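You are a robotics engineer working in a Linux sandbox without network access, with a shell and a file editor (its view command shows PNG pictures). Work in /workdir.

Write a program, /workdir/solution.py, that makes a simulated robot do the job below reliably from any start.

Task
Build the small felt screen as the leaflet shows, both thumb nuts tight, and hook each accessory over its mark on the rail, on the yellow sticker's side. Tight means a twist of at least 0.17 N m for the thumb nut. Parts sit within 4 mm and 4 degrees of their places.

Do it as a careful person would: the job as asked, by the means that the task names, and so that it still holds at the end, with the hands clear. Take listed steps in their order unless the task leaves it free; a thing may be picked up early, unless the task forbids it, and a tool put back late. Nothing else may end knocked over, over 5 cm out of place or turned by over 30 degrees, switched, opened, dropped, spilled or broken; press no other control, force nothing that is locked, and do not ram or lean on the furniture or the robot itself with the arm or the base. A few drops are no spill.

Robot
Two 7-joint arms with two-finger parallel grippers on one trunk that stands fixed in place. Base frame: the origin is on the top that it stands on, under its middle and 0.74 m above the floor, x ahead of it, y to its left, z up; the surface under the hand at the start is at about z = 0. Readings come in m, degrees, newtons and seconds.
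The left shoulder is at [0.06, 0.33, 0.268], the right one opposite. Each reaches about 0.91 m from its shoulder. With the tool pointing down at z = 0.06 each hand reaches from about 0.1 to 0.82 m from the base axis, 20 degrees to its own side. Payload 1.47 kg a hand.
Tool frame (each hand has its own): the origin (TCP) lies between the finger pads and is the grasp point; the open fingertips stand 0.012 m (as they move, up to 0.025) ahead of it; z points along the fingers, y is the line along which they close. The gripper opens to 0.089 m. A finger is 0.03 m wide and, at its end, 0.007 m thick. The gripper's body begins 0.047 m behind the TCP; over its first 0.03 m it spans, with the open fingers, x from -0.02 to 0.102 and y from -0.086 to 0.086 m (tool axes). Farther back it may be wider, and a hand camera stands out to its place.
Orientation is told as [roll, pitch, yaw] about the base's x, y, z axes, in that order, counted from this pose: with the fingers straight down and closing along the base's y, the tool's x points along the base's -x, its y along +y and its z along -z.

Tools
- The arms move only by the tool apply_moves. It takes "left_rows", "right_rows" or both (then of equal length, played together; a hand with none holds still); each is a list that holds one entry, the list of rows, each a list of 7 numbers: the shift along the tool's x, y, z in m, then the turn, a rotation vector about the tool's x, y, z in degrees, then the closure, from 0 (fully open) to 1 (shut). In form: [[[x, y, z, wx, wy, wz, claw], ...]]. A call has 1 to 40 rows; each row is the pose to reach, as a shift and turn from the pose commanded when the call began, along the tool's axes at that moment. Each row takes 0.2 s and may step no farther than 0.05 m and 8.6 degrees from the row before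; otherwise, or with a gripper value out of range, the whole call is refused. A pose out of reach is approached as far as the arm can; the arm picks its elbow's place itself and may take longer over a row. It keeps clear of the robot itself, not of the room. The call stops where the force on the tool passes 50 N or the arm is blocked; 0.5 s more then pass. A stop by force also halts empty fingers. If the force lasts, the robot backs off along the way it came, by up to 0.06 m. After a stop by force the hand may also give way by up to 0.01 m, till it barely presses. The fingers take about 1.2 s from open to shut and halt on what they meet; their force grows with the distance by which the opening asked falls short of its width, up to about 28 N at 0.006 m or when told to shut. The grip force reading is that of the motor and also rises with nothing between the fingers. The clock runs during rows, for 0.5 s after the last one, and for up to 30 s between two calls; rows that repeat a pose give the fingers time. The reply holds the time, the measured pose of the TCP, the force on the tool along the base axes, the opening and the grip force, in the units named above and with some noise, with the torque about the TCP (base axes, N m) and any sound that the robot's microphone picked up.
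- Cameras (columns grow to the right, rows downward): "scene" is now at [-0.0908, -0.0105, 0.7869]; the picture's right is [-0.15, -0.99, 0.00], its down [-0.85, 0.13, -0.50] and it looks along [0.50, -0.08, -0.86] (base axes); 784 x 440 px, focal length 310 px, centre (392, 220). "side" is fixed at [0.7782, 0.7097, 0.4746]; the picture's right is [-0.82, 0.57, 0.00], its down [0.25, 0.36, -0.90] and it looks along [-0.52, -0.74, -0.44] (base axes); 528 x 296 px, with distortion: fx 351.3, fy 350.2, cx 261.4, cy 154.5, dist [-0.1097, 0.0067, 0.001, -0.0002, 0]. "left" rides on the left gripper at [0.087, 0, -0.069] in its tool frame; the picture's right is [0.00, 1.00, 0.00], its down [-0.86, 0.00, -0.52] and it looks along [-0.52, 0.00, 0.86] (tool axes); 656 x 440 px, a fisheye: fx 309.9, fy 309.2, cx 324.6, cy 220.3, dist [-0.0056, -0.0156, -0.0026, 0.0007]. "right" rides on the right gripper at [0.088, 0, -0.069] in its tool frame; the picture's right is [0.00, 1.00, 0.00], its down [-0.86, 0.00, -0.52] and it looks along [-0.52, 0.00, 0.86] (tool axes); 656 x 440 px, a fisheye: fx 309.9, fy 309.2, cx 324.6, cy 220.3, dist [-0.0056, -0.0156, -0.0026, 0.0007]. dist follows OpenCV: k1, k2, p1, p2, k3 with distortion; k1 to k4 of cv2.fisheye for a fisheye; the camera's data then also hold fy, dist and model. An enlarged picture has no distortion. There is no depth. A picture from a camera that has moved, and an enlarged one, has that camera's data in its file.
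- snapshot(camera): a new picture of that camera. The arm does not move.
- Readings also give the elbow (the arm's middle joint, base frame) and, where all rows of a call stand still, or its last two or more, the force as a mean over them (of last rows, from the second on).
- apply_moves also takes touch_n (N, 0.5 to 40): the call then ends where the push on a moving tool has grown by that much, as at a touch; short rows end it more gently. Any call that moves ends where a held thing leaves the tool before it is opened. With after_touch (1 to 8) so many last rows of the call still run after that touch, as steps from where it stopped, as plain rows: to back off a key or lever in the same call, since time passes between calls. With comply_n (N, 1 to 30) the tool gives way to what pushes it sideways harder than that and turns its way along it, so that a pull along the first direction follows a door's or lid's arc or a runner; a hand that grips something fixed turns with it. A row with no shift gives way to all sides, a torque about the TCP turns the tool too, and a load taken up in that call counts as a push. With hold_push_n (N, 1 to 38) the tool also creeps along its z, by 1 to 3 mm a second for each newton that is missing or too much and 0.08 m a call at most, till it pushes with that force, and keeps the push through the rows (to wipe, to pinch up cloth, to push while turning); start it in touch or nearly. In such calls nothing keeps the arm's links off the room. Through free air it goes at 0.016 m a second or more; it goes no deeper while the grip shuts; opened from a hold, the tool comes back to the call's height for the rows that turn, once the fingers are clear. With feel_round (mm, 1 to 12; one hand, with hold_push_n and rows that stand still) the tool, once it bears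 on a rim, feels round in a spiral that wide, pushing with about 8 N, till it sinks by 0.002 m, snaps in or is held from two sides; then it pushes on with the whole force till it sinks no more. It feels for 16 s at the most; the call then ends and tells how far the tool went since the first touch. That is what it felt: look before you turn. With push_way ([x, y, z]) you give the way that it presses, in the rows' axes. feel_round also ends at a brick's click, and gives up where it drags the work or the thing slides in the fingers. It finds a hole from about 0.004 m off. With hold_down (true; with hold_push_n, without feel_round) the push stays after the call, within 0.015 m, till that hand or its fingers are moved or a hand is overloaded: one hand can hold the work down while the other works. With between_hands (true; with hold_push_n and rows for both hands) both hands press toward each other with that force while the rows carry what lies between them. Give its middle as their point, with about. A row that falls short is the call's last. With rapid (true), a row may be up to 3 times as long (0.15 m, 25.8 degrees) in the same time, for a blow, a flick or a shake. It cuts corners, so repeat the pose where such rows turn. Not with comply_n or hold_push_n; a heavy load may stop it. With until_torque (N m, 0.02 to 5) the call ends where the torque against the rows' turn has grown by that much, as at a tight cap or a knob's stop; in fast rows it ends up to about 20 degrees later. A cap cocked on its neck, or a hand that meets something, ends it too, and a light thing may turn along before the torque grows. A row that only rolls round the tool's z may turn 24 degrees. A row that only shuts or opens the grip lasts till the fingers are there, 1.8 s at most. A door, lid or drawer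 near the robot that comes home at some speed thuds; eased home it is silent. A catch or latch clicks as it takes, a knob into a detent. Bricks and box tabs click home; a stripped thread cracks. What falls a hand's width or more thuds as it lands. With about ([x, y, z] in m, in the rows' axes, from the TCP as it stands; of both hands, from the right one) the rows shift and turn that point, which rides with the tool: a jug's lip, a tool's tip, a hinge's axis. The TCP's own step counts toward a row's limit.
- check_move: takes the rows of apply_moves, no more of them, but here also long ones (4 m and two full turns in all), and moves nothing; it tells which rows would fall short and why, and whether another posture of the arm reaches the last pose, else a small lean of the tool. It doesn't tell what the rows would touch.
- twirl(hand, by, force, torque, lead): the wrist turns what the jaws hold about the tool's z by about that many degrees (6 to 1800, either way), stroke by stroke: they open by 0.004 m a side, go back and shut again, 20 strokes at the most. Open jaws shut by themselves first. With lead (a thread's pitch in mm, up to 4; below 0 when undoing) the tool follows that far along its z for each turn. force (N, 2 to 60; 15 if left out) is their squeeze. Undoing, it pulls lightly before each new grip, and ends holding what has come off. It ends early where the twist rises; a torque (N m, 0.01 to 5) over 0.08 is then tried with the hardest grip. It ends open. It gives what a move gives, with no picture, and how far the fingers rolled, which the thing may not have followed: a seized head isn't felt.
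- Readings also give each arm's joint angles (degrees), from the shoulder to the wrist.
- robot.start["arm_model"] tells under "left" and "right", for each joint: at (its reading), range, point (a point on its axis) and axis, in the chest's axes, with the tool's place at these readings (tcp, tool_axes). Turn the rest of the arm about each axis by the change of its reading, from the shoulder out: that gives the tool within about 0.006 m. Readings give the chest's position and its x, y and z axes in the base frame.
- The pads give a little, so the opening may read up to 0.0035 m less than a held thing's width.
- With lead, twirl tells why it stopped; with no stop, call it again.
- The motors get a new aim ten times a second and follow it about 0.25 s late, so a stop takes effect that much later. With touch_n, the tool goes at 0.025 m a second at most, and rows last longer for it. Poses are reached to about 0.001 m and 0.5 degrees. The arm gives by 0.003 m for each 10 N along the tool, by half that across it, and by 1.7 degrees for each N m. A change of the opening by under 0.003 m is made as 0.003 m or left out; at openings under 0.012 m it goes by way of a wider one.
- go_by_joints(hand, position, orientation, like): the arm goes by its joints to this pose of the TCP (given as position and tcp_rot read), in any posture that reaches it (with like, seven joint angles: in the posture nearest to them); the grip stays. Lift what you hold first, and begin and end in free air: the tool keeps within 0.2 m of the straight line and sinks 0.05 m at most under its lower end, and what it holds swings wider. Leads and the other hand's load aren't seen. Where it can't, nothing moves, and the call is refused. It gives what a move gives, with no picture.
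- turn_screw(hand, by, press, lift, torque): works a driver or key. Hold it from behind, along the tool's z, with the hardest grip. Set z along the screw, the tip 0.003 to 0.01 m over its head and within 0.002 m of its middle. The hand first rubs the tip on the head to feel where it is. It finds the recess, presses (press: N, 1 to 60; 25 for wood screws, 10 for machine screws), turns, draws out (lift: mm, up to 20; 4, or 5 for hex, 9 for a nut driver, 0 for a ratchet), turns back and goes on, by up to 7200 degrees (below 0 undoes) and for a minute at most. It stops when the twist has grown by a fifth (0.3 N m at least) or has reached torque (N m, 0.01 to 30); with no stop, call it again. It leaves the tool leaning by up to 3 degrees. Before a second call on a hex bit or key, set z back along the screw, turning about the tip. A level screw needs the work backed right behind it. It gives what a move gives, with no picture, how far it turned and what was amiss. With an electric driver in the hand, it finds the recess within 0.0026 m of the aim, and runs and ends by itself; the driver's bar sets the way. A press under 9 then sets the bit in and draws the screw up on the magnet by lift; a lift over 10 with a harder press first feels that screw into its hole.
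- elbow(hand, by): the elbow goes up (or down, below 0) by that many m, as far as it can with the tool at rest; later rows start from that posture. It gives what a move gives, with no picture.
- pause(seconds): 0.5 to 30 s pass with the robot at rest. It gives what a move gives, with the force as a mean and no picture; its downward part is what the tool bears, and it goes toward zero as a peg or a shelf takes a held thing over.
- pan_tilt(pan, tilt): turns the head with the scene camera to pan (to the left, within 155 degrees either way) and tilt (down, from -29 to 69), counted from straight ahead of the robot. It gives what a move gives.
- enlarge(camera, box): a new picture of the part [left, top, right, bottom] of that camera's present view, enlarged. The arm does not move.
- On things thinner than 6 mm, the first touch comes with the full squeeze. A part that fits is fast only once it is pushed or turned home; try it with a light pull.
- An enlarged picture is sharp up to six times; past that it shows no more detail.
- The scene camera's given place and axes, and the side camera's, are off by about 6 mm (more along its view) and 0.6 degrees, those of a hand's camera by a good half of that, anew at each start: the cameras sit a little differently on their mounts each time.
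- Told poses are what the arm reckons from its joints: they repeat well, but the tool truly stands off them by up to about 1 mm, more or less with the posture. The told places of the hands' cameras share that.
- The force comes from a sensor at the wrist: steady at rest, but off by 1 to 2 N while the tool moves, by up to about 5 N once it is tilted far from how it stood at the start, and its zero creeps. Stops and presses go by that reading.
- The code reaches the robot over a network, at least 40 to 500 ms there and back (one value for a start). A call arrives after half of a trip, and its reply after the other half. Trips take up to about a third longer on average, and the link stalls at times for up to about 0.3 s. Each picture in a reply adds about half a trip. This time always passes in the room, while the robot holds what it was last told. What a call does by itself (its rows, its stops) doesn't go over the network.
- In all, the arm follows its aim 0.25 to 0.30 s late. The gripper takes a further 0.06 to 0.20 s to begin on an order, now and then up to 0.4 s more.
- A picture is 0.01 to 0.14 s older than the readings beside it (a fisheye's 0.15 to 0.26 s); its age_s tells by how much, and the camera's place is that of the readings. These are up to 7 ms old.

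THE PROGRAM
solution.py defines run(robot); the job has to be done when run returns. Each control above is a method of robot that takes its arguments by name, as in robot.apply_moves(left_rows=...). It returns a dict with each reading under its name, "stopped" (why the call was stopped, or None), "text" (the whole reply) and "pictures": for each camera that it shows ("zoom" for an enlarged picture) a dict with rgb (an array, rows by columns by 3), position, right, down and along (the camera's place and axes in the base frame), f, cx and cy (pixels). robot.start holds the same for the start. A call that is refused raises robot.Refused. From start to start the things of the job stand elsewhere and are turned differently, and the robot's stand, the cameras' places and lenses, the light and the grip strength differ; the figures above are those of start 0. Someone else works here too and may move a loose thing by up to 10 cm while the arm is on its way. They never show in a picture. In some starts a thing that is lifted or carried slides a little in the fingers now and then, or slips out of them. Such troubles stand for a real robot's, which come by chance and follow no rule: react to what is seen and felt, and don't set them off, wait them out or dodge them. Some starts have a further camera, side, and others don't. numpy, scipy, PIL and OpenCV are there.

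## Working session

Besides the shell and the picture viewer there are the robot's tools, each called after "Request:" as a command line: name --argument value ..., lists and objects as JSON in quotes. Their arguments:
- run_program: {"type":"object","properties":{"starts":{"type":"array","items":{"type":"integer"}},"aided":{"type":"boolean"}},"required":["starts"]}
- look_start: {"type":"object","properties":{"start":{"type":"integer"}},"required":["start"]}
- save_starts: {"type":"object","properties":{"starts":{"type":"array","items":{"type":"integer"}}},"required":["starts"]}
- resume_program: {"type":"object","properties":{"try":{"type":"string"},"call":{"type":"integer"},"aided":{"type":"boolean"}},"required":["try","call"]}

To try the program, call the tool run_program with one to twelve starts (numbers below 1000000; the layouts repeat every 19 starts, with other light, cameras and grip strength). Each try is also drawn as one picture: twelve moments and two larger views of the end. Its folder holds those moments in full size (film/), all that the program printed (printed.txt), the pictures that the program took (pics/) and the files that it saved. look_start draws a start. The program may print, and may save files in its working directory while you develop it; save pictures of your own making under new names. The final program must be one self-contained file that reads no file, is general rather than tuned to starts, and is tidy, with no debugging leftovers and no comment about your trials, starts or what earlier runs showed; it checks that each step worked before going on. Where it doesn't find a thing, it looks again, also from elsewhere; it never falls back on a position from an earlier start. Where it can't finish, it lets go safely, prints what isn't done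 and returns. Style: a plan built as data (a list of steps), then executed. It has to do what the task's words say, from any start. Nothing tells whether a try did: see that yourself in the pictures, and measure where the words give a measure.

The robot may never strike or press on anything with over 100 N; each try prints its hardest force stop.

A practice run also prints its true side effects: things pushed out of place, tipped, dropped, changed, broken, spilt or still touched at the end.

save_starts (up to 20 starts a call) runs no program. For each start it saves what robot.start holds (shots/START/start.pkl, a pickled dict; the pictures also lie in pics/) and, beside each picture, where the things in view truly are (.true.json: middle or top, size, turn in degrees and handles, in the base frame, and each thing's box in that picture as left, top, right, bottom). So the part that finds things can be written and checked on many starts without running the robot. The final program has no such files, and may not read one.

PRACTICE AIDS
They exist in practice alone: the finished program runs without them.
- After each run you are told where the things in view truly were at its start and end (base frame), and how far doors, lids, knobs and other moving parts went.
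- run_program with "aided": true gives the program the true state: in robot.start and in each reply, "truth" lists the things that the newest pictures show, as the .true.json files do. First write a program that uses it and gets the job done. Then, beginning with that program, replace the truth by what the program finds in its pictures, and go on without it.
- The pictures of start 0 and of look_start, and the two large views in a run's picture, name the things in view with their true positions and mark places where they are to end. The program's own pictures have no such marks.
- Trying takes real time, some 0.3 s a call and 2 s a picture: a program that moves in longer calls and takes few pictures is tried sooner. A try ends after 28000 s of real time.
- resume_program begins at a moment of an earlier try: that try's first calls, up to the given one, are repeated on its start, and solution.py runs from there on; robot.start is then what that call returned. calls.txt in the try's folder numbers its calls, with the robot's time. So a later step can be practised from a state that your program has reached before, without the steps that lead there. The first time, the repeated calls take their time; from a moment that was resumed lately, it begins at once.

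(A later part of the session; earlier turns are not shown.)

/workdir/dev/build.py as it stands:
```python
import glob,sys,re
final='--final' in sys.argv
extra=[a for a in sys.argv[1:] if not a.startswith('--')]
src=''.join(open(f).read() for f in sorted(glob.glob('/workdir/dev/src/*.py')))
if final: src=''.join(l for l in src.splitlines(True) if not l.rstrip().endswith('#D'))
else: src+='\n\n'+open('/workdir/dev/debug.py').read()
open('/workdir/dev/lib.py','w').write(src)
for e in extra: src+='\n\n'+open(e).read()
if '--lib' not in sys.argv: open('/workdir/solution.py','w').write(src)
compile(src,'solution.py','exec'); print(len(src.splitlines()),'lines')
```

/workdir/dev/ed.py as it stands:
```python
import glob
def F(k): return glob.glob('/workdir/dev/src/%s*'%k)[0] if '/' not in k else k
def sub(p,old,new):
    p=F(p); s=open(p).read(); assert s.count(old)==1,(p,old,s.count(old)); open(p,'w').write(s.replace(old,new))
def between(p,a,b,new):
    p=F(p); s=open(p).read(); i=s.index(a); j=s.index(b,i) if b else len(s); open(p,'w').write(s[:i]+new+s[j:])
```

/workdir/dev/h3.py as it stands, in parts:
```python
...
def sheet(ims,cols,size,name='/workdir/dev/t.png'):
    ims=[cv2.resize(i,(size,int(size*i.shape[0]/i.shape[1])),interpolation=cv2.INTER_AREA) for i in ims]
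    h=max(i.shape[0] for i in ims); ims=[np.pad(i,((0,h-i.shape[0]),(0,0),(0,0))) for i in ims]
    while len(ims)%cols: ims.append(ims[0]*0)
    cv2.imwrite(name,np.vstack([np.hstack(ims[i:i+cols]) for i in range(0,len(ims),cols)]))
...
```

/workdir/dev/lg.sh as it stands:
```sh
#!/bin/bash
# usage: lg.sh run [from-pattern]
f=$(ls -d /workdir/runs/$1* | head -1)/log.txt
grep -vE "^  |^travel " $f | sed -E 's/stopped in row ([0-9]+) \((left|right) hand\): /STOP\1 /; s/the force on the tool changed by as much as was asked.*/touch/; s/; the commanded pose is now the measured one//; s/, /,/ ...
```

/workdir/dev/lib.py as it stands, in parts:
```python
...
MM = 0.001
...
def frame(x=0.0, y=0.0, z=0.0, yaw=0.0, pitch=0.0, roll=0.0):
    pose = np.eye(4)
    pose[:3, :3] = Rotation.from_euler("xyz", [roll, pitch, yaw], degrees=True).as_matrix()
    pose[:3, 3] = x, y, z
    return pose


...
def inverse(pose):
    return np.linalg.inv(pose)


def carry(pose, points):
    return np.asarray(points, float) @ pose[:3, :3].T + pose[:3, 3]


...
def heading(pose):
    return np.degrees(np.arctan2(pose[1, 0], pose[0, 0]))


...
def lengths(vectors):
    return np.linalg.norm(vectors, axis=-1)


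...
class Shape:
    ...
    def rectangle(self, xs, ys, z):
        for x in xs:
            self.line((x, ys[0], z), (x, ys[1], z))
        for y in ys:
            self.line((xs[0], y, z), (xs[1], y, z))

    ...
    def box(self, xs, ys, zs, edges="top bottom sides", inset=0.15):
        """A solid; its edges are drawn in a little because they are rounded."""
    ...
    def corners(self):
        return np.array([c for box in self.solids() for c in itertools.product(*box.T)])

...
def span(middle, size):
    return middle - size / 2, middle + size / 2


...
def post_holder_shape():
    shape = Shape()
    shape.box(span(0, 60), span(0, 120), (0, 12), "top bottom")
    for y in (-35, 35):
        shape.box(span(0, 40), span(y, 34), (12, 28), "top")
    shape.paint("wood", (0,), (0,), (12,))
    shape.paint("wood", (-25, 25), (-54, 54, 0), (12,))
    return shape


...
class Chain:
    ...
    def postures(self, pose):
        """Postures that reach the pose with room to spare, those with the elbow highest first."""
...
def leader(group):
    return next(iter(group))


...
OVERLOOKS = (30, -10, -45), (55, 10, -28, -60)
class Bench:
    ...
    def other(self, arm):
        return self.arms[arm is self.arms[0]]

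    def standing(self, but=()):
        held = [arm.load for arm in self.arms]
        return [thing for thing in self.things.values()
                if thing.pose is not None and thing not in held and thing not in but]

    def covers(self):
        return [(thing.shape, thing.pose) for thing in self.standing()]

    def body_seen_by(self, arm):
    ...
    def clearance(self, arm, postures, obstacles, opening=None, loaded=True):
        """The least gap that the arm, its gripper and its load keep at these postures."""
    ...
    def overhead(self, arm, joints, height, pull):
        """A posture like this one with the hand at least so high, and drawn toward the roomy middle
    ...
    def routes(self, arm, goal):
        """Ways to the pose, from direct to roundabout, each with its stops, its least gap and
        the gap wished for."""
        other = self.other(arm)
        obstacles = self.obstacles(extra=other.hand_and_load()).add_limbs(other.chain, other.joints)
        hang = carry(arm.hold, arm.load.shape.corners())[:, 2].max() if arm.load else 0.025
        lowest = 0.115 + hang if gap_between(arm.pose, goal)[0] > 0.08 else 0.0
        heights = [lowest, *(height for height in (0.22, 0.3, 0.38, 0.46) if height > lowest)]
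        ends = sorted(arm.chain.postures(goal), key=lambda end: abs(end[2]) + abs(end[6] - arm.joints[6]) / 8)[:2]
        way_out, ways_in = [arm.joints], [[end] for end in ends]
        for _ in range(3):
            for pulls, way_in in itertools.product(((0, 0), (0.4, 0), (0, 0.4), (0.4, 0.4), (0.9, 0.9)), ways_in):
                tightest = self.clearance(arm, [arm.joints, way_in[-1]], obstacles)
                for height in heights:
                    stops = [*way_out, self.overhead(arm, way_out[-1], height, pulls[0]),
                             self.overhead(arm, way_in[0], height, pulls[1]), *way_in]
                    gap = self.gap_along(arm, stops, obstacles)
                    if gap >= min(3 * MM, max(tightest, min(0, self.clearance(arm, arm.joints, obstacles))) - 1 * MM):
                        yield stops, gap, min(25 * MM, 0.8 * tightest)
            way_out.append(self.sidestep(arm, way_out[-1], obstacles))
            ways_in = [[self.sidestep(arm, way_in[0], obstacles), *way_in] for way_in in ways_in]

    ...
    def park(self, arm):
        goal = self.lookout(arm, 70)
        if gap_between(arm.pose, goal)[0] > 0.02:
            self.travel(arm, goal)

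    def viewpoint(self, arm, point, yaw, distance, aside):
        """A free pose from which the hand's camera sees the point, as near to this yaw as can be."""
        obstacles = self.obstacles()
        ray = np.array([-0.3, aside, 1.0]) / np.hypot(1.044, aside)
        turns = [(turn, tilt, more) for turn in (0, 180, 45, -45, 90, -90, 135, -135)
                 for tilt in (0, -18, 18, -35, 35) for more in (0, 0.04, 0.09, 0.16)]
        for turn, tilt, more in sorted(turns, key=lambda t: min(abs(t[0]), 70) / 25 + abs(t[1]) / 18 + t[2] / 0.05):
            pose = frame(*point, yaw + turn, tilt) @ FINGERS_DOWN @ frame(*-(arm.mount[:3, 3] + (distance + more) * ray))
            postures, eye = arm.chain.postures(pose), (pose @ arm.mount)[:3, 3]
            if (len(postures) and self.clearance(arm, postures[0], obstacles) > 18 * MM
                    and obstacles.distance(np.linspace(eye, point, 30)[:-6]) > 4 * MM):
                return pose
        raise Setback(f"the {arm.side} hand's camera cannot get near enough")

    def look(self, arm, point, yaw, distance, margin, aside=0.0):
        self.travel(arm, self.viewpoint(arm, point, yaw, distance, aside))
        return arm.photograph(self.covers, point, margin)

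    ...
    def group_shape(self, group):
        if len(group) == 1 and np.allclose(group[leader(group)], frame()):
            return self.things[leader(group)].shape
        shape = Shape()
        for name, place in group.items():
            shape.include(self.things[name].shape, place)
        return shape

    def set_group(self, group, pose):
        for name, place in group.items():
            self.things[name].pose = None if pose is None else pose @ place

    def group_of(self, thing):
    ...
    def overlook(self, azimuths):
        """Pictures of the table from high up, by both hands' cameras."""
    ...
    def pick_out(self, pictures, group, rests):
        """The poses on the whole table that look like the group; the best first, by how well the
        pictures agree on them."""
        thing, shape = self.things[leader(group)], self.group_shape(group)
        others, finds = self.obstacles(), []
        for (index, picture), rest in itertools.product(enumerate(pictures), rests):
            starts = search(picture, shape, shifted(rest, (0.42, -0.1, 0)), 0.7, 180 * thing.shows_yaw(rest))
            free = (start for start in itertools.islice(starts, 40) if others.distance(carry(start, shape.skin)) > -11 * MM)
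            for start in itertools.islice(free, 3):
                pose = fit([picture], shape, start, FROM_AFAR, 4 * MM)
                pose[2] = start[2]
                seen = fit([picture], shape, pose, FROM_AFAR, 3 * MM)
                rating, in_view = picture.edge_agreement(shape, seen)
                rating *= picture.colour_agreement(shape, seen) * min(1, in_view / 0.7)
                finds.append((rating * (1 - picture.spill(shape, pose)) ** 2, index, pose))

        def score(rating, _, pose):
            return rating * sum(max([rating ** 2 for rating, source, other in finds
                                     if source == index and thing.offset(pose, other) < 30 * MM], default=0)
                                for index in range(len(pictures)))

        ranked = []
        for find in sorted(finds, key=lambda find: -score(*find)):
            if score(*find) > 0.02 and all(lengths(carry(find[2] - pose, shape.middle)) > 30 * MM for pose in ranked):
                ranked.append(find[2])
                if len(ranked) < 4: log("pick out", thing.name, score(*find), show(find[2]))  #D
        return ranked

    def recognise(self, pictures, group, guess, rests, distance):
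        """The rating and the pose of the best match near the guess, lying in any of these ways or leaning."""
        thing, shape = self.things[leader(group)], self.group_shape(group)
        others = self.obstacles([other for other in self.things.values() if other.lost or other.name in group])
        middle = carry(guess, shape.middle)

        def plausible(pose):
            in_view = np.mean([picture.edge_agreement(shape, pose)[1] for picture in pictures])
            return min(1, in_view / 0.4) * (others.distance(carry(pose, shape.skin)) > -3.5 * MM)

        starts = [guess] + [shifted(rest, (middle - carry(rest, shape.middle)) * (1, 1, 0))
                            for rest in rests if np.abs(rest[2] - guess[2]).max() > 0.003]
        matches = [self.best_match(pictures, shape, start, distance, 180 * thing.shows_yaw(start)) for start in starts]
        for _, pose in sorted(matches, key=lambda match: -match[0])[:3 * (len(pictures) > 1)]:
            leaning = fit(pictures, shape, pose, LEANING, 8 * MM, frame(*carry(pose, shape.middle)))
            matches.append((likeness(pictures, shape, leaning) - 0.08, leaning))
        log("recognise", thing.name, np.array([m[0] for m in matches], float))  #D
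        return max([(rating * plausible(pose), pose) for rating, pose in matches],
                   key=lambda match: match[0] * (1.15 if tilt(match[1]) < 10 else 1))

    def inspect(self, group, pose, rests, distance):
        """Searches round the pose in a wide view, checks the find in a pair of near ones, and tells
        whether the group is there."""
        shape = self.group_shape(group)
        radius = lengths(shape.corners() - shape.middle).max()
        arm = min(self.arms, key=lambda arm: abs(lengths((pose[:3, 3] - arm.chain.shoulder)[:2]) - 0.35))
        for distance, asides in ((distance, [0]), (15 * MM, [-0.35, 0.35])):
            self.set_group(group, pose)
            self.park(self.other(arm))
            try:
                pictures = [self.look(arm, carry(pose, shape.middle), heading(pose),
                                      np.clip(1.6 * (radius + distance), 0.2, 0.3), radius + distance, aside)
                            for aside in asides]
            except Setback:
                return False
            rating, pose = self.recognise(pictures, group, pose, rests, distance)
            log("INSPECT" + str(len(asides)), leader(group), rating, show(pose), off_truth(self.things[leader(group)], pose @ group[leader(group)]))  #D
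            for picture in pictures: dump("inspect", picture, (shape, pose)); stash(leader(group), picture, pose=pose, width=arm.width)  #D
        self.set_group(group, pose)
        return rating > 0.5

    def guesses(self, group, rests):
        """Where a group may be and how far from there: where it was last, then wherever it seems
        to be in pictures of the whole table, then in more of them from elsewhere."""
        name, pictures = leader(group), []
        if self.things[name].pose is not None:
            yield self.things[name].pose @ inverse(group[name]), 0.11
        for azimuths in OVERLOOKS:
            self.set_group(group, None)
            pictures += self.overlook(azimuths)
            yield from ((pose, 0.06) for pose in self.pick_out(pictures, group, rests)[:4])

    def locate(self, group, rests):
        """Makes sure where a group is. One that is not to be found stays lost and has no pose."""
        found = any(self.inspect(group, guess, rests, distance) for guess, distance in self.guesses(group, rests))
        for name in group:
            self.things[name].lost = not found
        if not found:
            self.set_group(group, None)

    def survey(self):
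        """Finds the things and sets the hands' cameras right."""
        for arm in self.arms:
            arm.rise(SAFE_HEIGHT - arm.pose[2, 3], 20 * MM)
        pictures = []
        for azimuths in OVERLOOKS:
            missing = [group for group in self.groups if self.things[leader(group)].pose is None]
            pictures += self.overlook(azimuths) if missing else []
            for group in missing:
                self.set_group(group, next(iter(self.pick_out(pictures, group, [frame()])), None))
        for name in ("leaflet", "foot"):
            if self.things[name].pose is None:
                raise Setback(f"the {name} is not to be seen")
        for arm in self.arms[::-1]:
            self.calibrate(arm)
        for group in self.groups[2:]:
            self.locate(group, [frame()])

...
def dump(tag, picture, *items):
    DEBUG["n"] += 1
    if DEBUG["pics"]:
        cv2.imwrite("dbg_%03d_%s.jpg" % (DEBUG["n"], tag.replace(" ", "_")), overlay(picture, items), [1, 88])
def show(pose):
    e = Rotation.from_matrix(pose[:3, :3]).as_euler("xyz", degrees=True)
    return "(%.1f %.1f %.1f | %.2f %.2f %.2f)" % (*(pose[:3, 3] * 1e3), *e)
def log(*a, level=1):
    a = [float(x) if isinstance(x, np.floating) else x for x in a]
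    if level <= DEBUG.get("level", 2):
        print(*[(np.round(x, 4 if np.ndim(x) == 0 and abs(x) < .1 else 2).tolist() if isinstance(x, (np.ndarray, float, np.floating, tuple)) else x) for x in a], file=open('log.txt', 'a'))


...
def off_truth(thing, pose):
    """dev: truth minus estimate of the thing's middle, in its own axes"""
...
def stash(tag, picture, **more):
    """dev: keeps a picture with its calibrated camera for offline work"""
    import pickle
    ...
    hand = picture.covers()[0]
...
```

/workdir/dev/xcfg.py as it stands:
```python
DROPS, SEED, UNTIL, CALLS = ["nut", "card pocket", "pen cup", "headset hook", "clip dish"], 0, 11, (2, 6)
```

View /workdir/runs/038_start35/film.png

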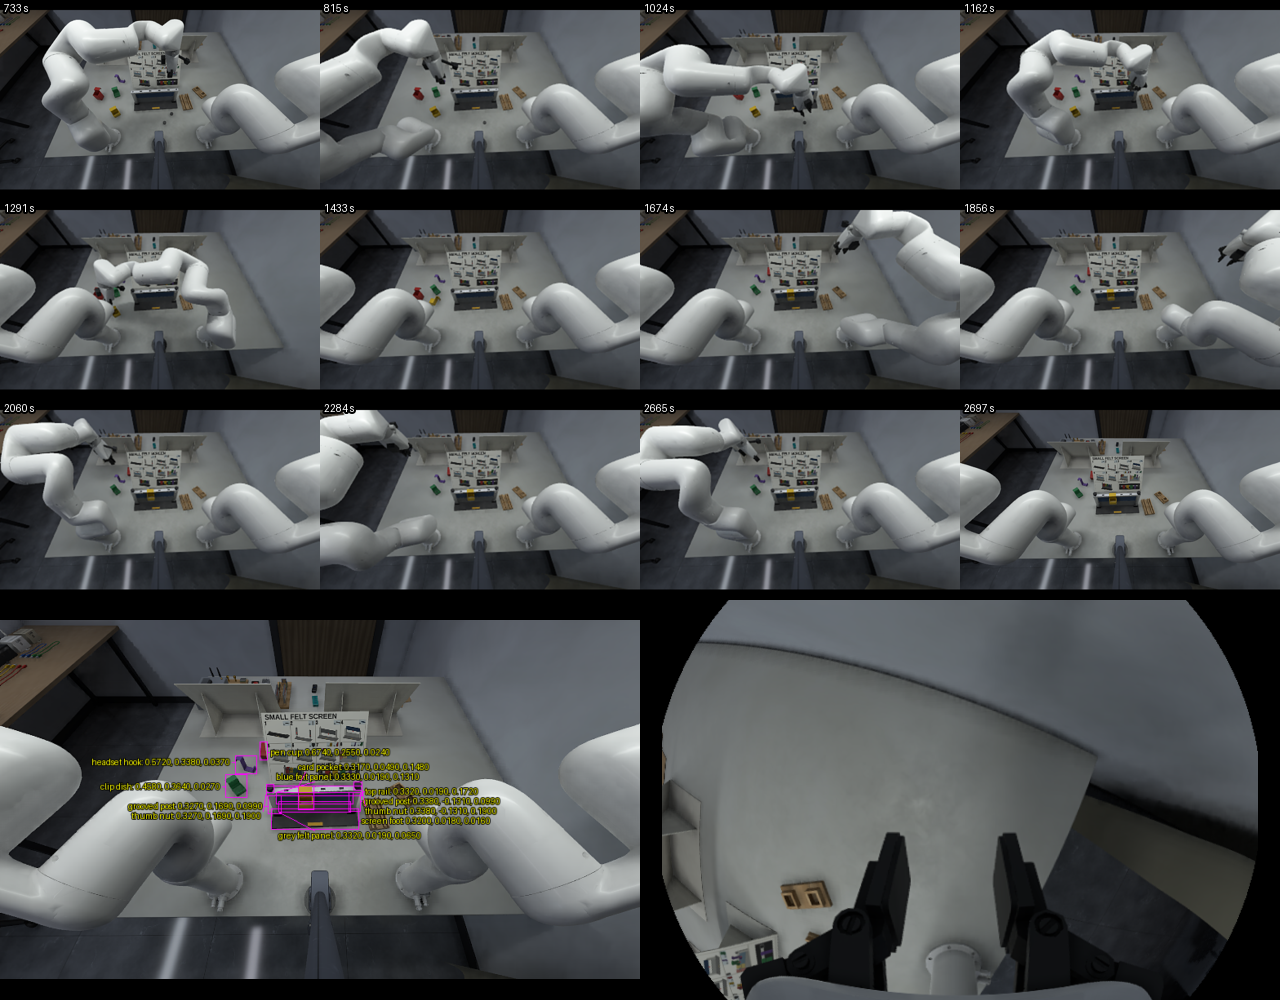

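```bash
cd /workdir && dev/lg.sh 038_start35 "DROP pen cup" 140 | grep -v "^match\|^screen\|^site\|^recog\|^twirl\|^straig\|^against" | head -24; grep -B12 "DROP pen cup" runs/038_start35/log.txt | cut -c1-150; grep -A60 "DROP pen cup" runs/038_start35/log.txt | grep -c . ; ls runs/038_start35/pics/*_left.png | sed -n '8,24p' | xargs -n1 basename | tr '\n' ' '
```

```text
NOTE DROP pen cup lean 0 (425.7 276.1 278.1 | -0.22 -0.11 -94.96)
SLIPPED pen cup after 10.2 s (426.6 276.5 278.0 | 0.28 -0.01 -94.96) from (426.0 479.1 -0.2 | 0.18 -0.01 -101.26)
SETBACK pen cup at -96 mm along the foot the pen cup slipped out of the fingers
 TRUE pen cup [674,255,24,-93,72] call 972
INSPECT1 pen cup 0.0222 (407.3 324.9 54.9 | 90.00 0.00 0.06) OFF true-est 266.6 -10.2 23.7 tilt 72/90.0
INSPECT2 pen cup 0.0237 (408.0 299.0 0.0 | -0.00 0.00 -0.46) OFF true-est 266.4 -21.1 -22.5 tilt 72/0.0
pick out pen cup 0.0239 (625.2 256.6 0.0 | -0.00 -0.00 84.79)
INSPECT1 pen cup 0.0 (677.3 254.8 -0.1 | 0.00 -0.00 -92.85) OFF true-est -0.0 17.4 -22.4 tilt 72/0.0
INSPECT2 pen cup 0.0 (683.2 255.4 -0.4 | -0.01 -0.02 -90.81) OFF true-est 0.5 11.5 -22.1 tilt 72/0.0
pick out pen cup 0.0255 (625.2 256.6 0.0 | -0.00 -0.00 84.79)
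INSPECT1 pen cup 0.0 (655.1 256.3 -0.1 | 0.00 -0.01 88.21) OFF true-est -0.7 1.7 -22.4 tilt 72/0.0
INSPECT2 pen cup 0.0 (644.7 257.6 -0.4 | 0.01 -0.01 83.63) OFF true-est 0.6 -8.7 -22.1 tilt 72/0.0
SETBACK pen cup at -96 mm along the foot the pen cup is not to be seen
pick out pen cup 0.0549 (680.3 255.8 93.0 | -180.00 0.00 89.95)
INSPECT1 pen cup 0.0 (708.4 250.8 93.0 | 180.00 0.00 87.78) OFF true-est 2.9 -13.8 22.5 tilt 72/180.0
INSPECT2 pen cup 0.0724 (534.4 270.6 22.9 | -10.79 -90.00 -171.63) OFF true-est 1.0 30.3 93.6 tilt 72/90.0
pick out pen cup 0.0549 (680.3 255.8 93.0 | -180.00 0.00 89.95)
INSPECT1 pen cup 0.0 (707.8 250.6 92.9 | 180.00 -0.02 87.76) OFF true-est 3.0 -13.2 22.4 tilt 72/180.0
INSPECT2 pen cup 0.0 (707.6 251.2 92.9 | -179.99 -0.02 87.04) OFF true-est 2.1 -13.1 22.4 tilt 72/180.0
SETBACK pen cup at -96 mm along the foot the pen cup is not to be seen
pick out pen cup 0.0285 (639.5 255.0 0.0 | 0.00 -0.00 87.00)
INSPECT1 pen cup 0.0 (649.4 264.6 -0.3 | 0.01 -0.00 82.67) OFF true-est -6.3 -4.9 -22.2 tilt 72/0.0
INSPECT2 pen cup 0.0 (643.9 261.2 -0.3 | 0.01 0.01 81.40) OFF true-est -1.7 -9.9 -22.2 tilt 72/0.0
pick out pen cup 0.03 (639.5 255.0 0.0 | 0.00 -0.00 87.00)
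match 0.68 (425.9 479.4 -0.2 | 0.12 -0.01 -101.37) moved (0.1 -0.4 -0.2 | 0.03 -0.00 -0.30)
travel left (425.7 479.4 142.8 | 179.88 0.01 78.63) gap 0.0265
  go_by_joints left  (425.6 479.2 142.2 | -179.90 0.10 78.40) [-0.9, -0.4, -0.4] 0.0387 
  apply_moves left  (426.3 479.1 143.4 | 179.80 0.10 79.00) [-0.6, -0.1, -0.5] 0.0387 
last look 0.78 (0.2 0.2 -0.0 | 0.06 -0.00 0.11) true-est -0.7 -0.7 0.8 tilt 0/0.2
  apply_moves left {'touch_n': 6} (426.0 479.4 103.3 | 179.80 0.10 79.00) [-0.5, -0.5, -0.9] 0.0387 
  apply_moves left  (426.3 479.4 103.0 | 179.60 0.00 79.00) [-0.81, -0.29, 0.55] 0.0267 
  apply_moves left  (425.9 479.4 133.2 | 179.50 0.00 79.00) [-0.7, -0.2, -1.1] 0.0267 
travel left (329.1 114.7 312.3 | 179.78 0.04 91.83) gap 0.0206
  go_by_joints left  (447.0 488.7 253.0 | 179.60 0.00 79.00) [-0.4, -0.5, -1.3] 0.0267 
  go_by_joints left  (425.8 479.0 380.2 | 179.60 0.00 78.90) [-0.6, -0.7, -0.9] 0.0267 
  go_by_joints left  (425.7 276.6 381.3 | 180.00 0.10 85.30) [-0.6, -0.6, -1.3] 0.0267 
NOTE DROP pen cup lean 0 (425.7 276.1 278.1 | -0.22 -0.11 -94.96)
61
1134_left.png 1174_left.png 1178_left.png 1182_left.png 1221_left.png 1225_left.png 1229_left.png 1233_left.png 1273_left.png 1277_left.png 1281_left.png 1321_left.png 1325_left.png 1329_left.png 1332_left.png 1374_left.png 1378_left.png 
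```

```bash
cd /workdir/dev && python3 - <<'E'
from ed import *
sub('50','''                for height in heights:
                    stops = [*way_out, self.overhead(arm, way_out[-1], height, pulls[0]),
                             self.overhead(arm, way_in[0], height, pulls[1]), *way_in]
''','''                for first, second in climbs:
                    stops = [*way_out, self.overhead(arm, way_out[-1], first, pulls[0]),
                             self.overhead(arm, way_in[0], second, pulls[1]), *way_in]
''')
sub('50','''        ends = sorted(arm.chain.postures(goal),''','''        climbs = [(first, second) for first, second in itertools.combinations_with_replacement(heights, 2)
                  if arm.load or first == second]
        ends = sorted(arm.chain.postures(goal),''')
E
echo 'DROPS, SEED, UNTIL, CALLS = ["first post", "second post", "grey panel", "blue panel", "rail"], 0, 5, (2, 5)' > xcfg.py
python3 build.py xcfg.py xdrop.py;  echo runs/035_start35/ck_survey.pkl > resume.txt; python3 -W ignore mock.py 1 16
```

```text
2285 lines
 1 ok   4s 68 por:0.9 por:1.0 par:0.1 par:0.0 rar:0.5 nur:0.9 nur:0.9 por:1.7 cur:1.3 hor:1.6 dir:3.7
16 ok   4s 46 por:0.0 por:0.0 pal:0.1 pal:1.9 ral:0.5 nul:0.9 nul:0.9 por:2.5 cul:1.3 hol:2.0 dil:1.3
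```

Request:
resume_program --try "035_start35" --call 202 --aided true

```text
start 35: the program ran to its end; ended at 1372 s after 609 calls; force stops 0; side effects: screen post holder tipped; picture: runs/039_start35/film.png
truly, at the start (base frame, m): screen foot middle [0.32, 0.018, 0.016], turned -88.0 degrees; grooved post middle [0.392, -0.386, 0.101], turned -58.0 degrees; grooved post middle [0.451, -0.349, 0.101], turned -58.0 degrees; grey felt panel middle [0.33, -0.256, 0.045], turned 8.0 degrees; blue felt panel middle [0.324, -0.209, 0.045], turned 8.0 degrees; top rail middle [0.415, 0.092, 0.007], turned -89.0 degrees; pen cup middle [0.405, 0.484, 0.047], turned -101.0 degrees; card pocket middle [0.246, 0.327, 0.034], turned -58.0 degrees; clip dish middle [0.433, 0.355, 0.027], turned -70.0 degrees; headset hook middle [0.572, 0.338, 0.037], turned -17.0 degrees; thumb nut middle [0.154, -0.045, 0.011], turned 75.0 degrees; thumb nut middle [0.223, -0.104, 0.011], turned -126.0 degrees; leaflet middle [0.584, 0.014, 0.133], turned -88.0 degrees; panel holder middle [0.327, -0.232, 0.014], turned -82.0 degrees
truly, at the end (base frame, m): screen foot middle [0.32, 0.018, 0.016], turned -88.0 degrees; grooved post middle [0.543, -0.258, 0.01], turned 48.0 degrees; grooved post middle [0.427, -0.238, 0.067], turned -78.0 degrees; grey felt panel middle [0.358, -0.294, 0.005], turned 13.0 degrees; blue felt panel middle [0.322, -0.201, 0.045], turned 13.0 degrees; top rail middle [0.415, 0.092, 0.007], turned -89.0 degrees; pen cup middle [0.405, 0.484, 0.047], turned -101.0 degrees; card pocket middle [0.246, 0.327, 0.034], turned -58.0 degrees; clip dish middle [0.433, 0.355, 0.027], turned -70.0 degrees; headset hook middle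 [0.572, 0.338, 0.037], turned -17.0 degrees; thumb nut middle [0.154, -0.045, 0.011], turned 75.0 degrees; thumb nut middle [0.223, -0.104, 0.011], turned -126.0 degrees
post at -150 mm along the foot: the first post slipped out of the fingers
post at -150 mm along the foot: the second post slipped out of the fingers
post at -150 mm along the foot: the post is out of reach
post at -150 mm along the foot: the second post is not where it was
post at -150 mm along the foot: the grip on the second post failed
post at -150 mm along the foot: the grip on the second post failed
post at -150 mm along the foot: the grip on the second post failed
```

```bash
cd /workdir && dev/lg.sh 039_start35 . 140 | grep -v "^match\|^screen\|^site\|^recog\|^twirl\|^straig\|^against" | head -60
```

```text
TAKE first post right 0.002 (0.0 0.0 149.1 | 180.00 0.00 -90.00)
last look 0.92 (0.3 -0.1 0.0 | -0.04 -0.01 0.07) true-est -0.3 0.4 1.1 tilt 0/0.1
NOTE DROP first post lean 0 (463.2 -228.4 254.0 | 0.17 -0.39 51.01)
SLIPPED first post after 10.6 s (463.3 -228.5 253.9 | 0.17 -0.39 51.01) from (391.7 -386.3 11.4 | -0.03 0.11 -59.49)
SETBACK post at -150 mm along the foot the first post slipped out of the fingers
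 TRUE grooved post [543,-258,10,48,90] call 224
 TRUE grey felt panel [368,-324,11,25,78] call 224
INSPECT1 first post 0.7 (607.9 -320.4 9.6 | 90.02 -0.00 -132.89) true-est -1.6 0.5 1.5 tilt 90/90.0
INSPECT2 first post 0.5 (607.5 -319.3 9.7 | 90.05 -0.01 -133.08) true-est -0.7 0.3 0.5 tilt 90/90.1
TAKE second post right 0.002 (0.0 0.0 149.2 | 180.00 0.00 180.00)
last look 0.99 (-0.0 0.1 -0.1 | 0.08 0.03 0.04) true-est -0.5 0.4 1.2 tilt 0/0.0
NOTE DROP second post lean 0 (450.1 -350.6 114.8 | -0.01 0.01 -59.59)
SLIPPED second post after 7.3 s (450.2 -350.6 114.6 | -0.01 0.01 -59.59) from (450.9 -349.6 11.3 | 0.09 0.01 -59.59)
SETBACK post at -150 mm along the foot the second post slipped out of the fingers
 TRUE grooved post [440,-355,101,-58,9] call 252
INSPECT1 second post 0.0 (451.0 -348.7 11.4 | 0.11 0.01 -60.95) OFF true-est 0.0 -12.5 1.2 tilt 9/0.1
INSPECT2 second post 0.0 (436.9 -359.8 10.9 | 0.10 -0.04 -31.54) OFF true-est 0.1 5.9 1.6 tilt 9/0.0
pick out second post 0.28 (513.5 -44.7 0.0 | -0.00 0.04 -176.25)
pick out second post 0.28 (413.8 -565.8 10.0 | 90.00 0.01 167.15)
pick out second post 0.15 (414.4 113.3 13.0 | -164.67 90.00 -73.85)
INSPECT1 second post 0.0 (564.9 -19.5 -0.1 | -0.00 0.04 119.83) OFF true-est -196.1 137.6 -78.7 tilt 90/0.0
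INSPECT2 second post 0.0 (549.2 -27.5 -0.3 | -0.01 0.07 -13.20) OFF true-est 46.4 -225.8 -78.1 tilt 90/0.1
INSPECT1 second post 0.25 (421.4 -422.7 -0.2 | 0.00 0.01 -117.11) OFF true-est -68.8 -14.3 12.7 tilt 9/0.0
INSPECT2 second post 0.0 (407.6 -407.7 -0.0 | -0.00 0.00 22.73) OFF true-est 50.2 36.1 12.5 tilt 9/0.0
INSPECT1 second post 0.0 (413.8 107.5 12.8 | -140.04 89.98 -48.96) OFF true-est 2.9 -122.2 -456.4 tilt 90/90.0
INSPECT2 second post 0.37 (408.9 202.1 3.6 | -0.33 -2.57 -178.85) OFF true-est -124.5 462.7 -73.8 tilt 90/2.6
INSPECT1 second post 0.0 (410.0 128.5 0.1 | 0.02 0.01 -90.91) OFF true-est 384.3 139.2 -78.6 tilt 90/0.0
INSPECT2 second post 0.39 (491.4 -12.6 13.9 | 24.74 89.97 116.83) OFF true-est 3.8 -42.6 -335.7 tilt 90/90.0
pick out second post 0.61 (429.0 -553.2 10.0 | 90.00 0.00 170.76)
pick out second post 0.37 (411.9 -581.3 10.0 | 90.00 0.00 169.59)
pick out second post 0.28 (513.5 -44.7 0.0 | -0.00 0.04 -176.25)
INSPECT1 second post 0.0 (384.3 -258.4 9.9 | 90.01 -0.00 38.13) OFF true-est -15.8 91.1 21.8 tilt 9/90.0
 TRUE grooved post [427,-238,67,-78,67] call 396
 TRUE grey felt panel [358,-294,5,13,90] call 396
 TRUE blue felt panel [322,-201,45,13,5] call 396
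 TRUE post holder [400,-327,33,-78,70] call 396
 TRUE panel holder [327,-226,14,-77,0] call 396
INSPECT2 second post 0.33 (438.7 -312.9 0.5 | -0.02 -0.01 -161.70) OFF true-est -12.3 -74.8 -22.0 tilt 67/0.0
INSPECT1 second post 0.0507 (428.6 -494.4 -0.2 | -0.00 -0.00 -2.01) OFF true-est -10.7 256.2 -21.3 tilt 67/0.0
INSPECT2 second post 0.0002 (340.6 -494.6 13.0 | -2.26 90.00 -2.37) OFF true-est -54.0 256.8 -2.6 tilt 67/90.0
INSPECT1 second post 0.0 (564.2 -20.4 -0.1 | -0.02 0.04 116.92) OFF true-est -202.4 126.4 -78.6 tilt 90/0.0
INSPECT2 second post 0.0 (549.1 -26.2 -0.3 | -0.01 -0.01 -16.93) OFF true-est 61.6 -223.5 -78.2 tilt 90/0.0
INSPECT1 second post 0.36 (395.5 -81.8 9.9 | 90.00 -0.00 -179.46) OFF true-est -30.0 57.1 -245.0 tilt 67/90.0
INSPECT2 second post 0.19 (395.4 7.0 0.5 | 0.02 0.01 -1.44) OFF true-est 37.7 -244.1 -21.9 tilt 67/0.0
SETBACK post at -150 mm along the foot the post is out of reach
pick out second post 0.22 (-143.1 -468.2 10.0 | 90.00 -0.00 139.58)
pick out second post 0.15 (430.4 -256.9 0.0 | 0.00 -0.00 -81.99)
pick out second post 0.13 (399.4 -164.8 10.0 | 90.00 0.00 10.07)
INSPECT1 second post 0.35 (-32.6 -476.5 9.9 | 90.00 0.01 179.50) OFF true-est -457.5 57.1 154.0 tilt 67/90.0
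INSPECT2 second post 0.36 (177.5 -443.1 12.7 | -162.25 89.98 -5.61) OFF true-est -54.2 -287.3 -236.2 tilt 67/90.0
INSPECT1 second post 0.0 (419.8 -198.6 0.0 | 0.02 0.02 -66.08) OFF true-est 39.0 -9.3 -21.5 tilt 67/0.0
INSPECT2 second post 0.0 (420.2 -198.7 0.4 | 0.01 0.03 -65.12) OFF true-est 38.5 -10.4 -21.9 tilt 67/0.0
INSPECT1 second post 0.0 (453.6 -157.3 10.1 | 90.00 0.01 -2.00) OFF true-est -23.8 56.9 -6.9 tilt 67/90.0
INSPECT2 second post 0.0 (520.3 -175.5 10.2 | 89.98 0.01 -30.86) OFF true-est 61.8 -0.2 -29.4 tilt 90/90.0
INSPECT1 second post 0.35 (487.2 -16.2 10.0 | 90.00 0.01 0.28) OFF true-est -61.2 57.0 133.0 tilt 67/90.0
INSPECT2 second post 0.32 (487.6 -90.4 -0.7 | 0.01 0.01 -45.71) OFF true-est 63.3 -146.4 -20.7 tilt 67/0.0
pick out second post 0.35 (532.9 -48.2 0.0 | -0.01 -0.00 95.54)
pick out second post 0.25 (393.8 -16.7 10.0 | 90.00 -0.00 -179.03)
pick out second post 0.23 (381.9 77.8 10.0 | 90.00 -0.00 2.04)
INSPECT1 second post 0.35 (485.6 -20.7 10.0 | 90.00 0.02 2.07) OFF true-est -66.4 57.0 126.6 tilt 67/90.0
```

```bash
cd /workdir && ls runs/039_start35/*.jpg | xargs -n1 basename | tr '\n' ' ' | cut -c1-1500
```

```text
dbg_001_match.jpg dbg_002_last_look.jpg dbg_003_match.jpg dbg_004_match.jpg dbg_005_match.jpg dbg_006_inspect.jpg dbg_007_match.jpg dbg_008_match.jpg dbg_009_match.jpg dbg_010_match.jpg dbg_011_match.jpg dbg_012_match.jpg dbg_013_inspect.jpg dbg_014_inspect.jpg dbg_015_match.jpg dbg_016_last_look.jpg dbg_017_match.jpg dbg_018_match.jpg dbg_019_match.jpg dbg_020_match.jpg dbg_021_inspect.jpg dbg_022_match.jpg dbg_023_match.jpg dbg_024_match.jpg dbg_025_match.jpg dbg_026_match.jpg dbg_027_match.jpg dbg_028_match.jpg dbg_029_match.jpg dbg_030_inspect.jpg dbg_031_inspect.jpg dbg_032_match.jpg dbg_033_match.jpg dbg_034_match.jpg dbg_035_inspect.jpg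 dbg_036_match.jpg dbg_037_match.jpg dbg_038_match.jpg dbg_039_match.jpg dbg_040_match.jpg dbg_041_match.jpg dbg_042_inspect.jpg dbg_043_inspect.jpg dbg_044_match.jpg dbg_045_match.jpg dbg_046_match.jpg dbg_047_inspect.jpg dbg_048_match.jpg dbg_049_match.jpg dbg_050_match.jpg dbg_051_match.jpg dbg_052_match.jpg dbg_053_match.jpg dbg_054_inspect.jpg dbg_055_inspect.jpg dbg_056_match.jpg dbg_057_match.jpg dbg_058_match.jpg dbg_059_inspect.jpg dbg_060_match.jpg dbg_061_match.jpg dbg_062_match.jpg dbg_063_match.jpg dbg_064_match.jpg dbg_065_match.jpg dbg_066_inspect.jpg dbg_067_inspect.jpg dbg_068_match.jpg dbg_069_match.jpg dbg_070_match.jpg dbg_071_inspect.jpg dbg_072_match.jpg dbg_073_match.jpg dbg_074_match.jpg dbg_075_match.jpg dbg_076_match.jpg dbg_077_match.jpg dbg_078_inspect.jpg dbg_079_inspect.jpg dbg_080_match.jpg dbg_081_match.jp
```

```bash
cd /workdir && for d in runs/0[12]?_* runs/03[0-5]_*; do if [ -f $d/log.txt ]; then grep -h "^SLIPPED" $d/log.txt | sed "s#^#${d#runs/} #" | cut -c1-170; fi; grep -h "slipped" $d/printed.txt 2>/dev/null | sed "s#^#   P ${d#runs/} #" | cut -c1-120; done; ls -d runs/0[2]?_* runs/03[0-5]_* | wc -l
```

```text
022_start4 SLIPPED pen cup (246.1 -130.7 210.5 | -0.24 -0.12 119.78) from (287.3 279.5 0.0 | 0.06 -0.02 117.68)
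   P 022_start4 pen cup at -96 mm along the foot: the pen cup slipped out of the fingers
024_start8 SLIPPED first post after 2.2 s (262.3 -336.7 51.2 | -0.03 -0.02 58.87) from (262.2 -337.8 11.7 | -0.03 -0.02 58.87)
   P 024_start8 post at -150 mm along the foot: the first post slipped out of the fingers
026_start17 SLIPPED card pocket after 1.9 s (216.2 15.1 27.8 | -0.00 0.10 174.44) from (216.0 15.4 0.1 | -0.00 -0.00 174.44)
026_start17 SLIPPED clip dish after 3.8 s (198.2 429.9 143.3 | -1.22 0.68 175.60) from (168.0 413.8 0.1 | 0.02 -0.01 175.76)
   P 026_start17 card pocket at -32 mm along the foot: the card pocket slipped out of the fingers
   P 026_start17 clip dish at +32 mm along the foot: the clip dish slipped out of the fingers
032_start3 SLIPPED headset hook after 22.4 s (277.2 -128.7 149.8 | -0.20 -0.28 -93.56) from (284.8 -129.2 108.5 | -0.04 -0.02 -94.34)
   P 032_start3 headset hook at +96 mm along the foot: the headset hook slipped out of the fingers
45
```

```bash
cd /workdir && python3 - <<'E'
import sys; sys.path.insert(0,'dev')
from h3 import *
sheet([cv2.imread('runs/039_start35/dbg_%s.jpg'%n) for n in ('006_inspect','013_inspect','014_inspect','021_inspect','030_inspect','031_inspect')],3,560)
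E
```

```text
(no output)
```

View /workdir/dev/t.png

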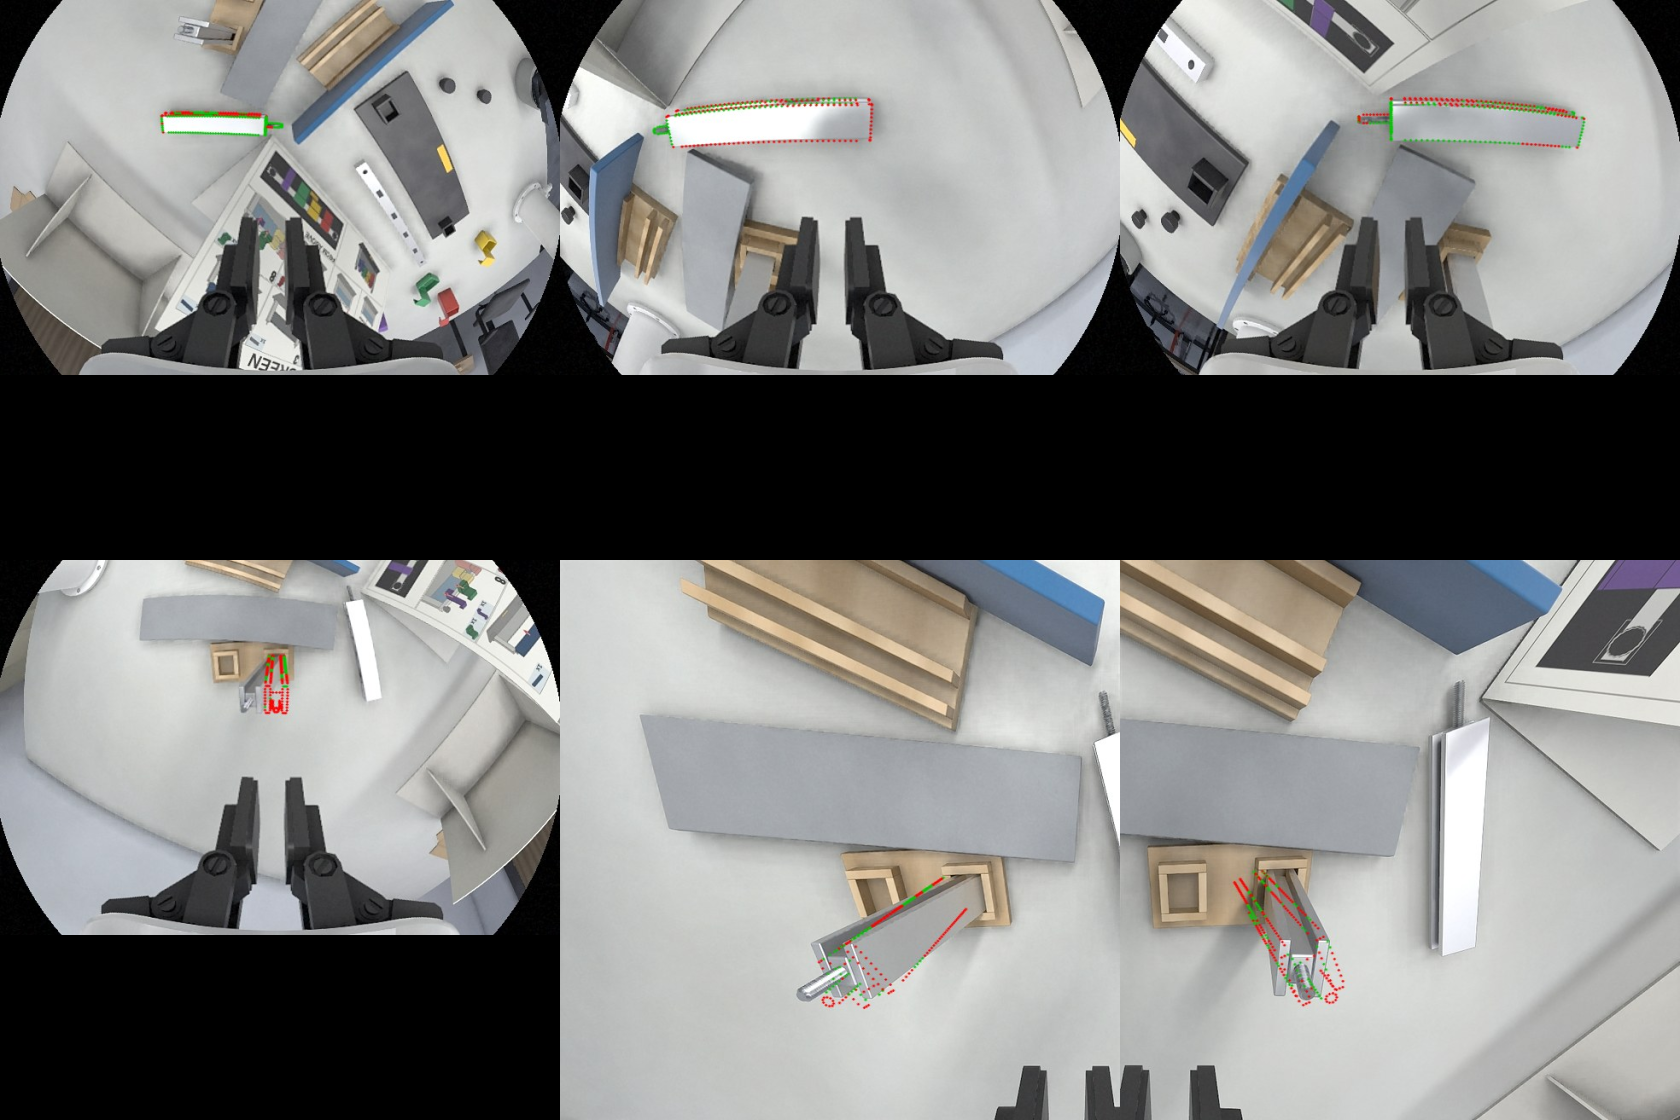

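```bash
cd /workdir/dev && python3 - <<'E'
from ed import *
sub('20','''    for y in (-35, 35):
        shape.box(span(0, 40), span(y, 34), (12, 28), "top")
''','''    for y in (-35, 35):
        shape.rectangle(span(0, 39.7), span(y, 33.7), 27.85)
        for side in (-1, 1):
            shape.box(span(side * 17, 6), span(y, 34), (12, 28), "")
            shape.box(span(0, 40), span(y + side * 14, 6), (12, 28), "")
''')
# lost things keep their last pose as obstacles
sub('50','''        return [(thing.shape, thing.pose) for thing in self.standing()]
''','''        return [(thing.shape, thing.pose) for thing in self.standing(self.lost())]

    def lost(self):
        return [thing for thing in self.things.values() if thing.lost]
''')
sub('50','''    def viewpoint(self, arm, point, yaw, distance, aside):
        """A free pose from which the hand's camera sees the point, as near to this yaw as can be."""
        obstacles = self.obstacles()
''','''    def viewpoint(self, arm, point, yaw, distance, aside):
        """A free pose from which the hand's camera sees the point, as near to this yaw as can be.
        While something is lost, the hand stays above all that can stand on the table."""
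        obstacles, screens = self.obstacles(), self.obstacles(self.lost())
        lowest = 0.23 if self.lost() else 0.0
''')
sub('50','''            if (len(postures) and self.clearance(arm, postures[0], obstacles) > 18 * MM
                    and obstacles.distance(np.linspace(eye, point, 30)[:-6]) > 4 * MM):
''','''            if (len(postures) and pose[2, 3] > lowest and self.clearance(arm, postures[0], obstacles) > 18 * MM
                    and screens.distance(np.linspace(eye, point, 30)[:-6]) > 4 * MM):
''')
sub('50','''        others, finds = self.obstacles(), []
''','''        others, finds = self.obstacles(self.lost()), []
''')
sub('50','''        others = self.obstacles([other for other in self.things.values() if other.lost or other.name in group])
        middle = carry(guess, shape.middle)
''','''        others, middle = self.obstacles(self.lost()), carry(guess, shape.middle)
''')
between('50','    def inspect(','    def survey(','''    def inspect(self, group, pose, rests, distance):
        """Searches round the pose in one wide view and checks the find in two from either side.
        Gives the group's pose if it is there."""
        shape = self.group_shape(group)
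        radius = lengths(shape.corners() - shape.middle).max()
        arm = min(self.arms, key=lambda arm: abs(lengths((pose[:3, 3] - arm.chain.shoulder)[:2]) - 0.35))
        self.park(self.other(arm))
        for distance, asides in ((distance, [0]), (15 * MM, [-0.35, 0.35])):
            middle = carry(pose, shape.middle)
            try:
                pictures = [self.look(arm, middle, heading(pose), 0.33 - middle[2] / 2, radius + distance, aside)
                            for aside in asides]
            except Setback:
                return None
            rating, pose = self.recognise(pictures, group, pose, rests, distance)
            log("INSPECT" + str(len(asides)), leader(group), rating, show(pose), off_truth(self.things[leader(group)], pose @ group[leader(group)]))  #D
            for picture in pictures: dump("inspect", picture, (shape, pose)); stash(leader(group), picture, pose=pose, width=arm.width)  #D
        return pose if rating > 0.5 else None

    def guesses(self, group, rests):
        """Where a group may be and how far from there: where it was last, then wherever it seems
        to be in pictures of the whole table, then in more of them from elsewhere."""
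        name, pictures = leader(group), []
        if self.things[name].pose is not None:
            yield self.things[name].pose @ inverse(group[name]), 0.11
        for azimuths in OVERLOOKS:
            pictures += self.overlook(azimuths)
            yield from ((pose, 0.06) for pose in self.pick_out(pictures, group, rests)[:4])

    def locate(self, group, rests):
        """Makes sure where a group is, and tells whether it was found; if not, it stays lost."""
        for name in group:
            self.things[name].lost = True
        for guess, distance in self.guesses(group, rests):
            pose = self.inspect(group, guess, rests, distance)
            if pose is not None:
                self.set_group(group, pose)
                return True
        return False

''')
sub('50','''            self.things[name].pose = None if pose is None else pose @ place
''','''            self.things[name].pose, self.things[name].lost = pose @ place, False
''')
sub('50','''                self.set_group(group, next(iter(self.pick_out(pictures, group, [frame()])), None))
''','''                for pose in self.pick_out(pictures, group, [frame()])[:1]:
                    self.set_group(group, pose)
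''')
E
grep -n "pose is None\|pose is not None\|\.lost\|foot is None" src/*.py | cut -c1-150
```

```text
src/40_motion.py:121:            thing.lost = True
src/45_things.py:52:        self.name, self.pose, self.lost = None, None, False
src/50_bench.py:26:                if thing.pose is not None and thing not in held and thing not in but]
src/50_bench.py:29:        return [(thing.shape, thing.pose) for thing in self.standing(self.lost())]
src/50_bench.py:32:        return [thing for thing in self.things.values() if thing.lost]
src/50_bench.py:48:        if self.things["leaflet"].pose is not None:
src/50_bench.py:155:        obstacles, screens = self.obstacles(), self.obstacles(self.lost())
src/50_bench.py:156:        lowest = 0.23 if self.lost() else 0.0
src/50_bench.py:194:            self.things[name].pose, self.things[name].lost = pose @ place, False
src/50_bench.py:207:            self.things[name].lost = True
src/50_bench.py:225:        others, finds = self.obstacles(self.lost()), []
src/50_bench.py:252:        others, middle = self.obstacles(self.lost()), carry(guess, shape.middle)
src/50_bench.py:291:        if self.things[name].pose is not None:
src/50_bench.py:300:            self.things[name].lost = True
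src/50_bench.py:303:            if pose is not None:
src/50_bench.py:314:            missing = [group for group in self.groups if self.things[leader(group)].pose is None]
src/50_bench.py:320:            if self.things[name].pose is None:
src/60_hands.py:113:        thing.lost = True
src/60_hands.py:118:        thing.lost = False
src/60_hands.py:194:        thing.pose, thing.lost = spot, True
src/70_job.py:38:            self.things["foot"].lost = True
src/70_job.py:262:            if thing.lost and not any(arm.load is thing for arm in self.arms):
src/70_job.py:264:        things = [thing for thing in self.parts_for(step) if thing.pose is not None]
src/70_job.py:265:        if self.foot is None or not things:
src/70_job.py:266:            raise Mishap(f"the {'screen' if self.foot is None else step.part} is not to be seen")
src/70_job.py:310:                if later.part != step.part and other.pose is not None and any(
src/70_job.py:360:        if arm and (tries % 2 == 0 or self.things["foot"].lost or tilt(inverse(arm.hold)) < 149):
```

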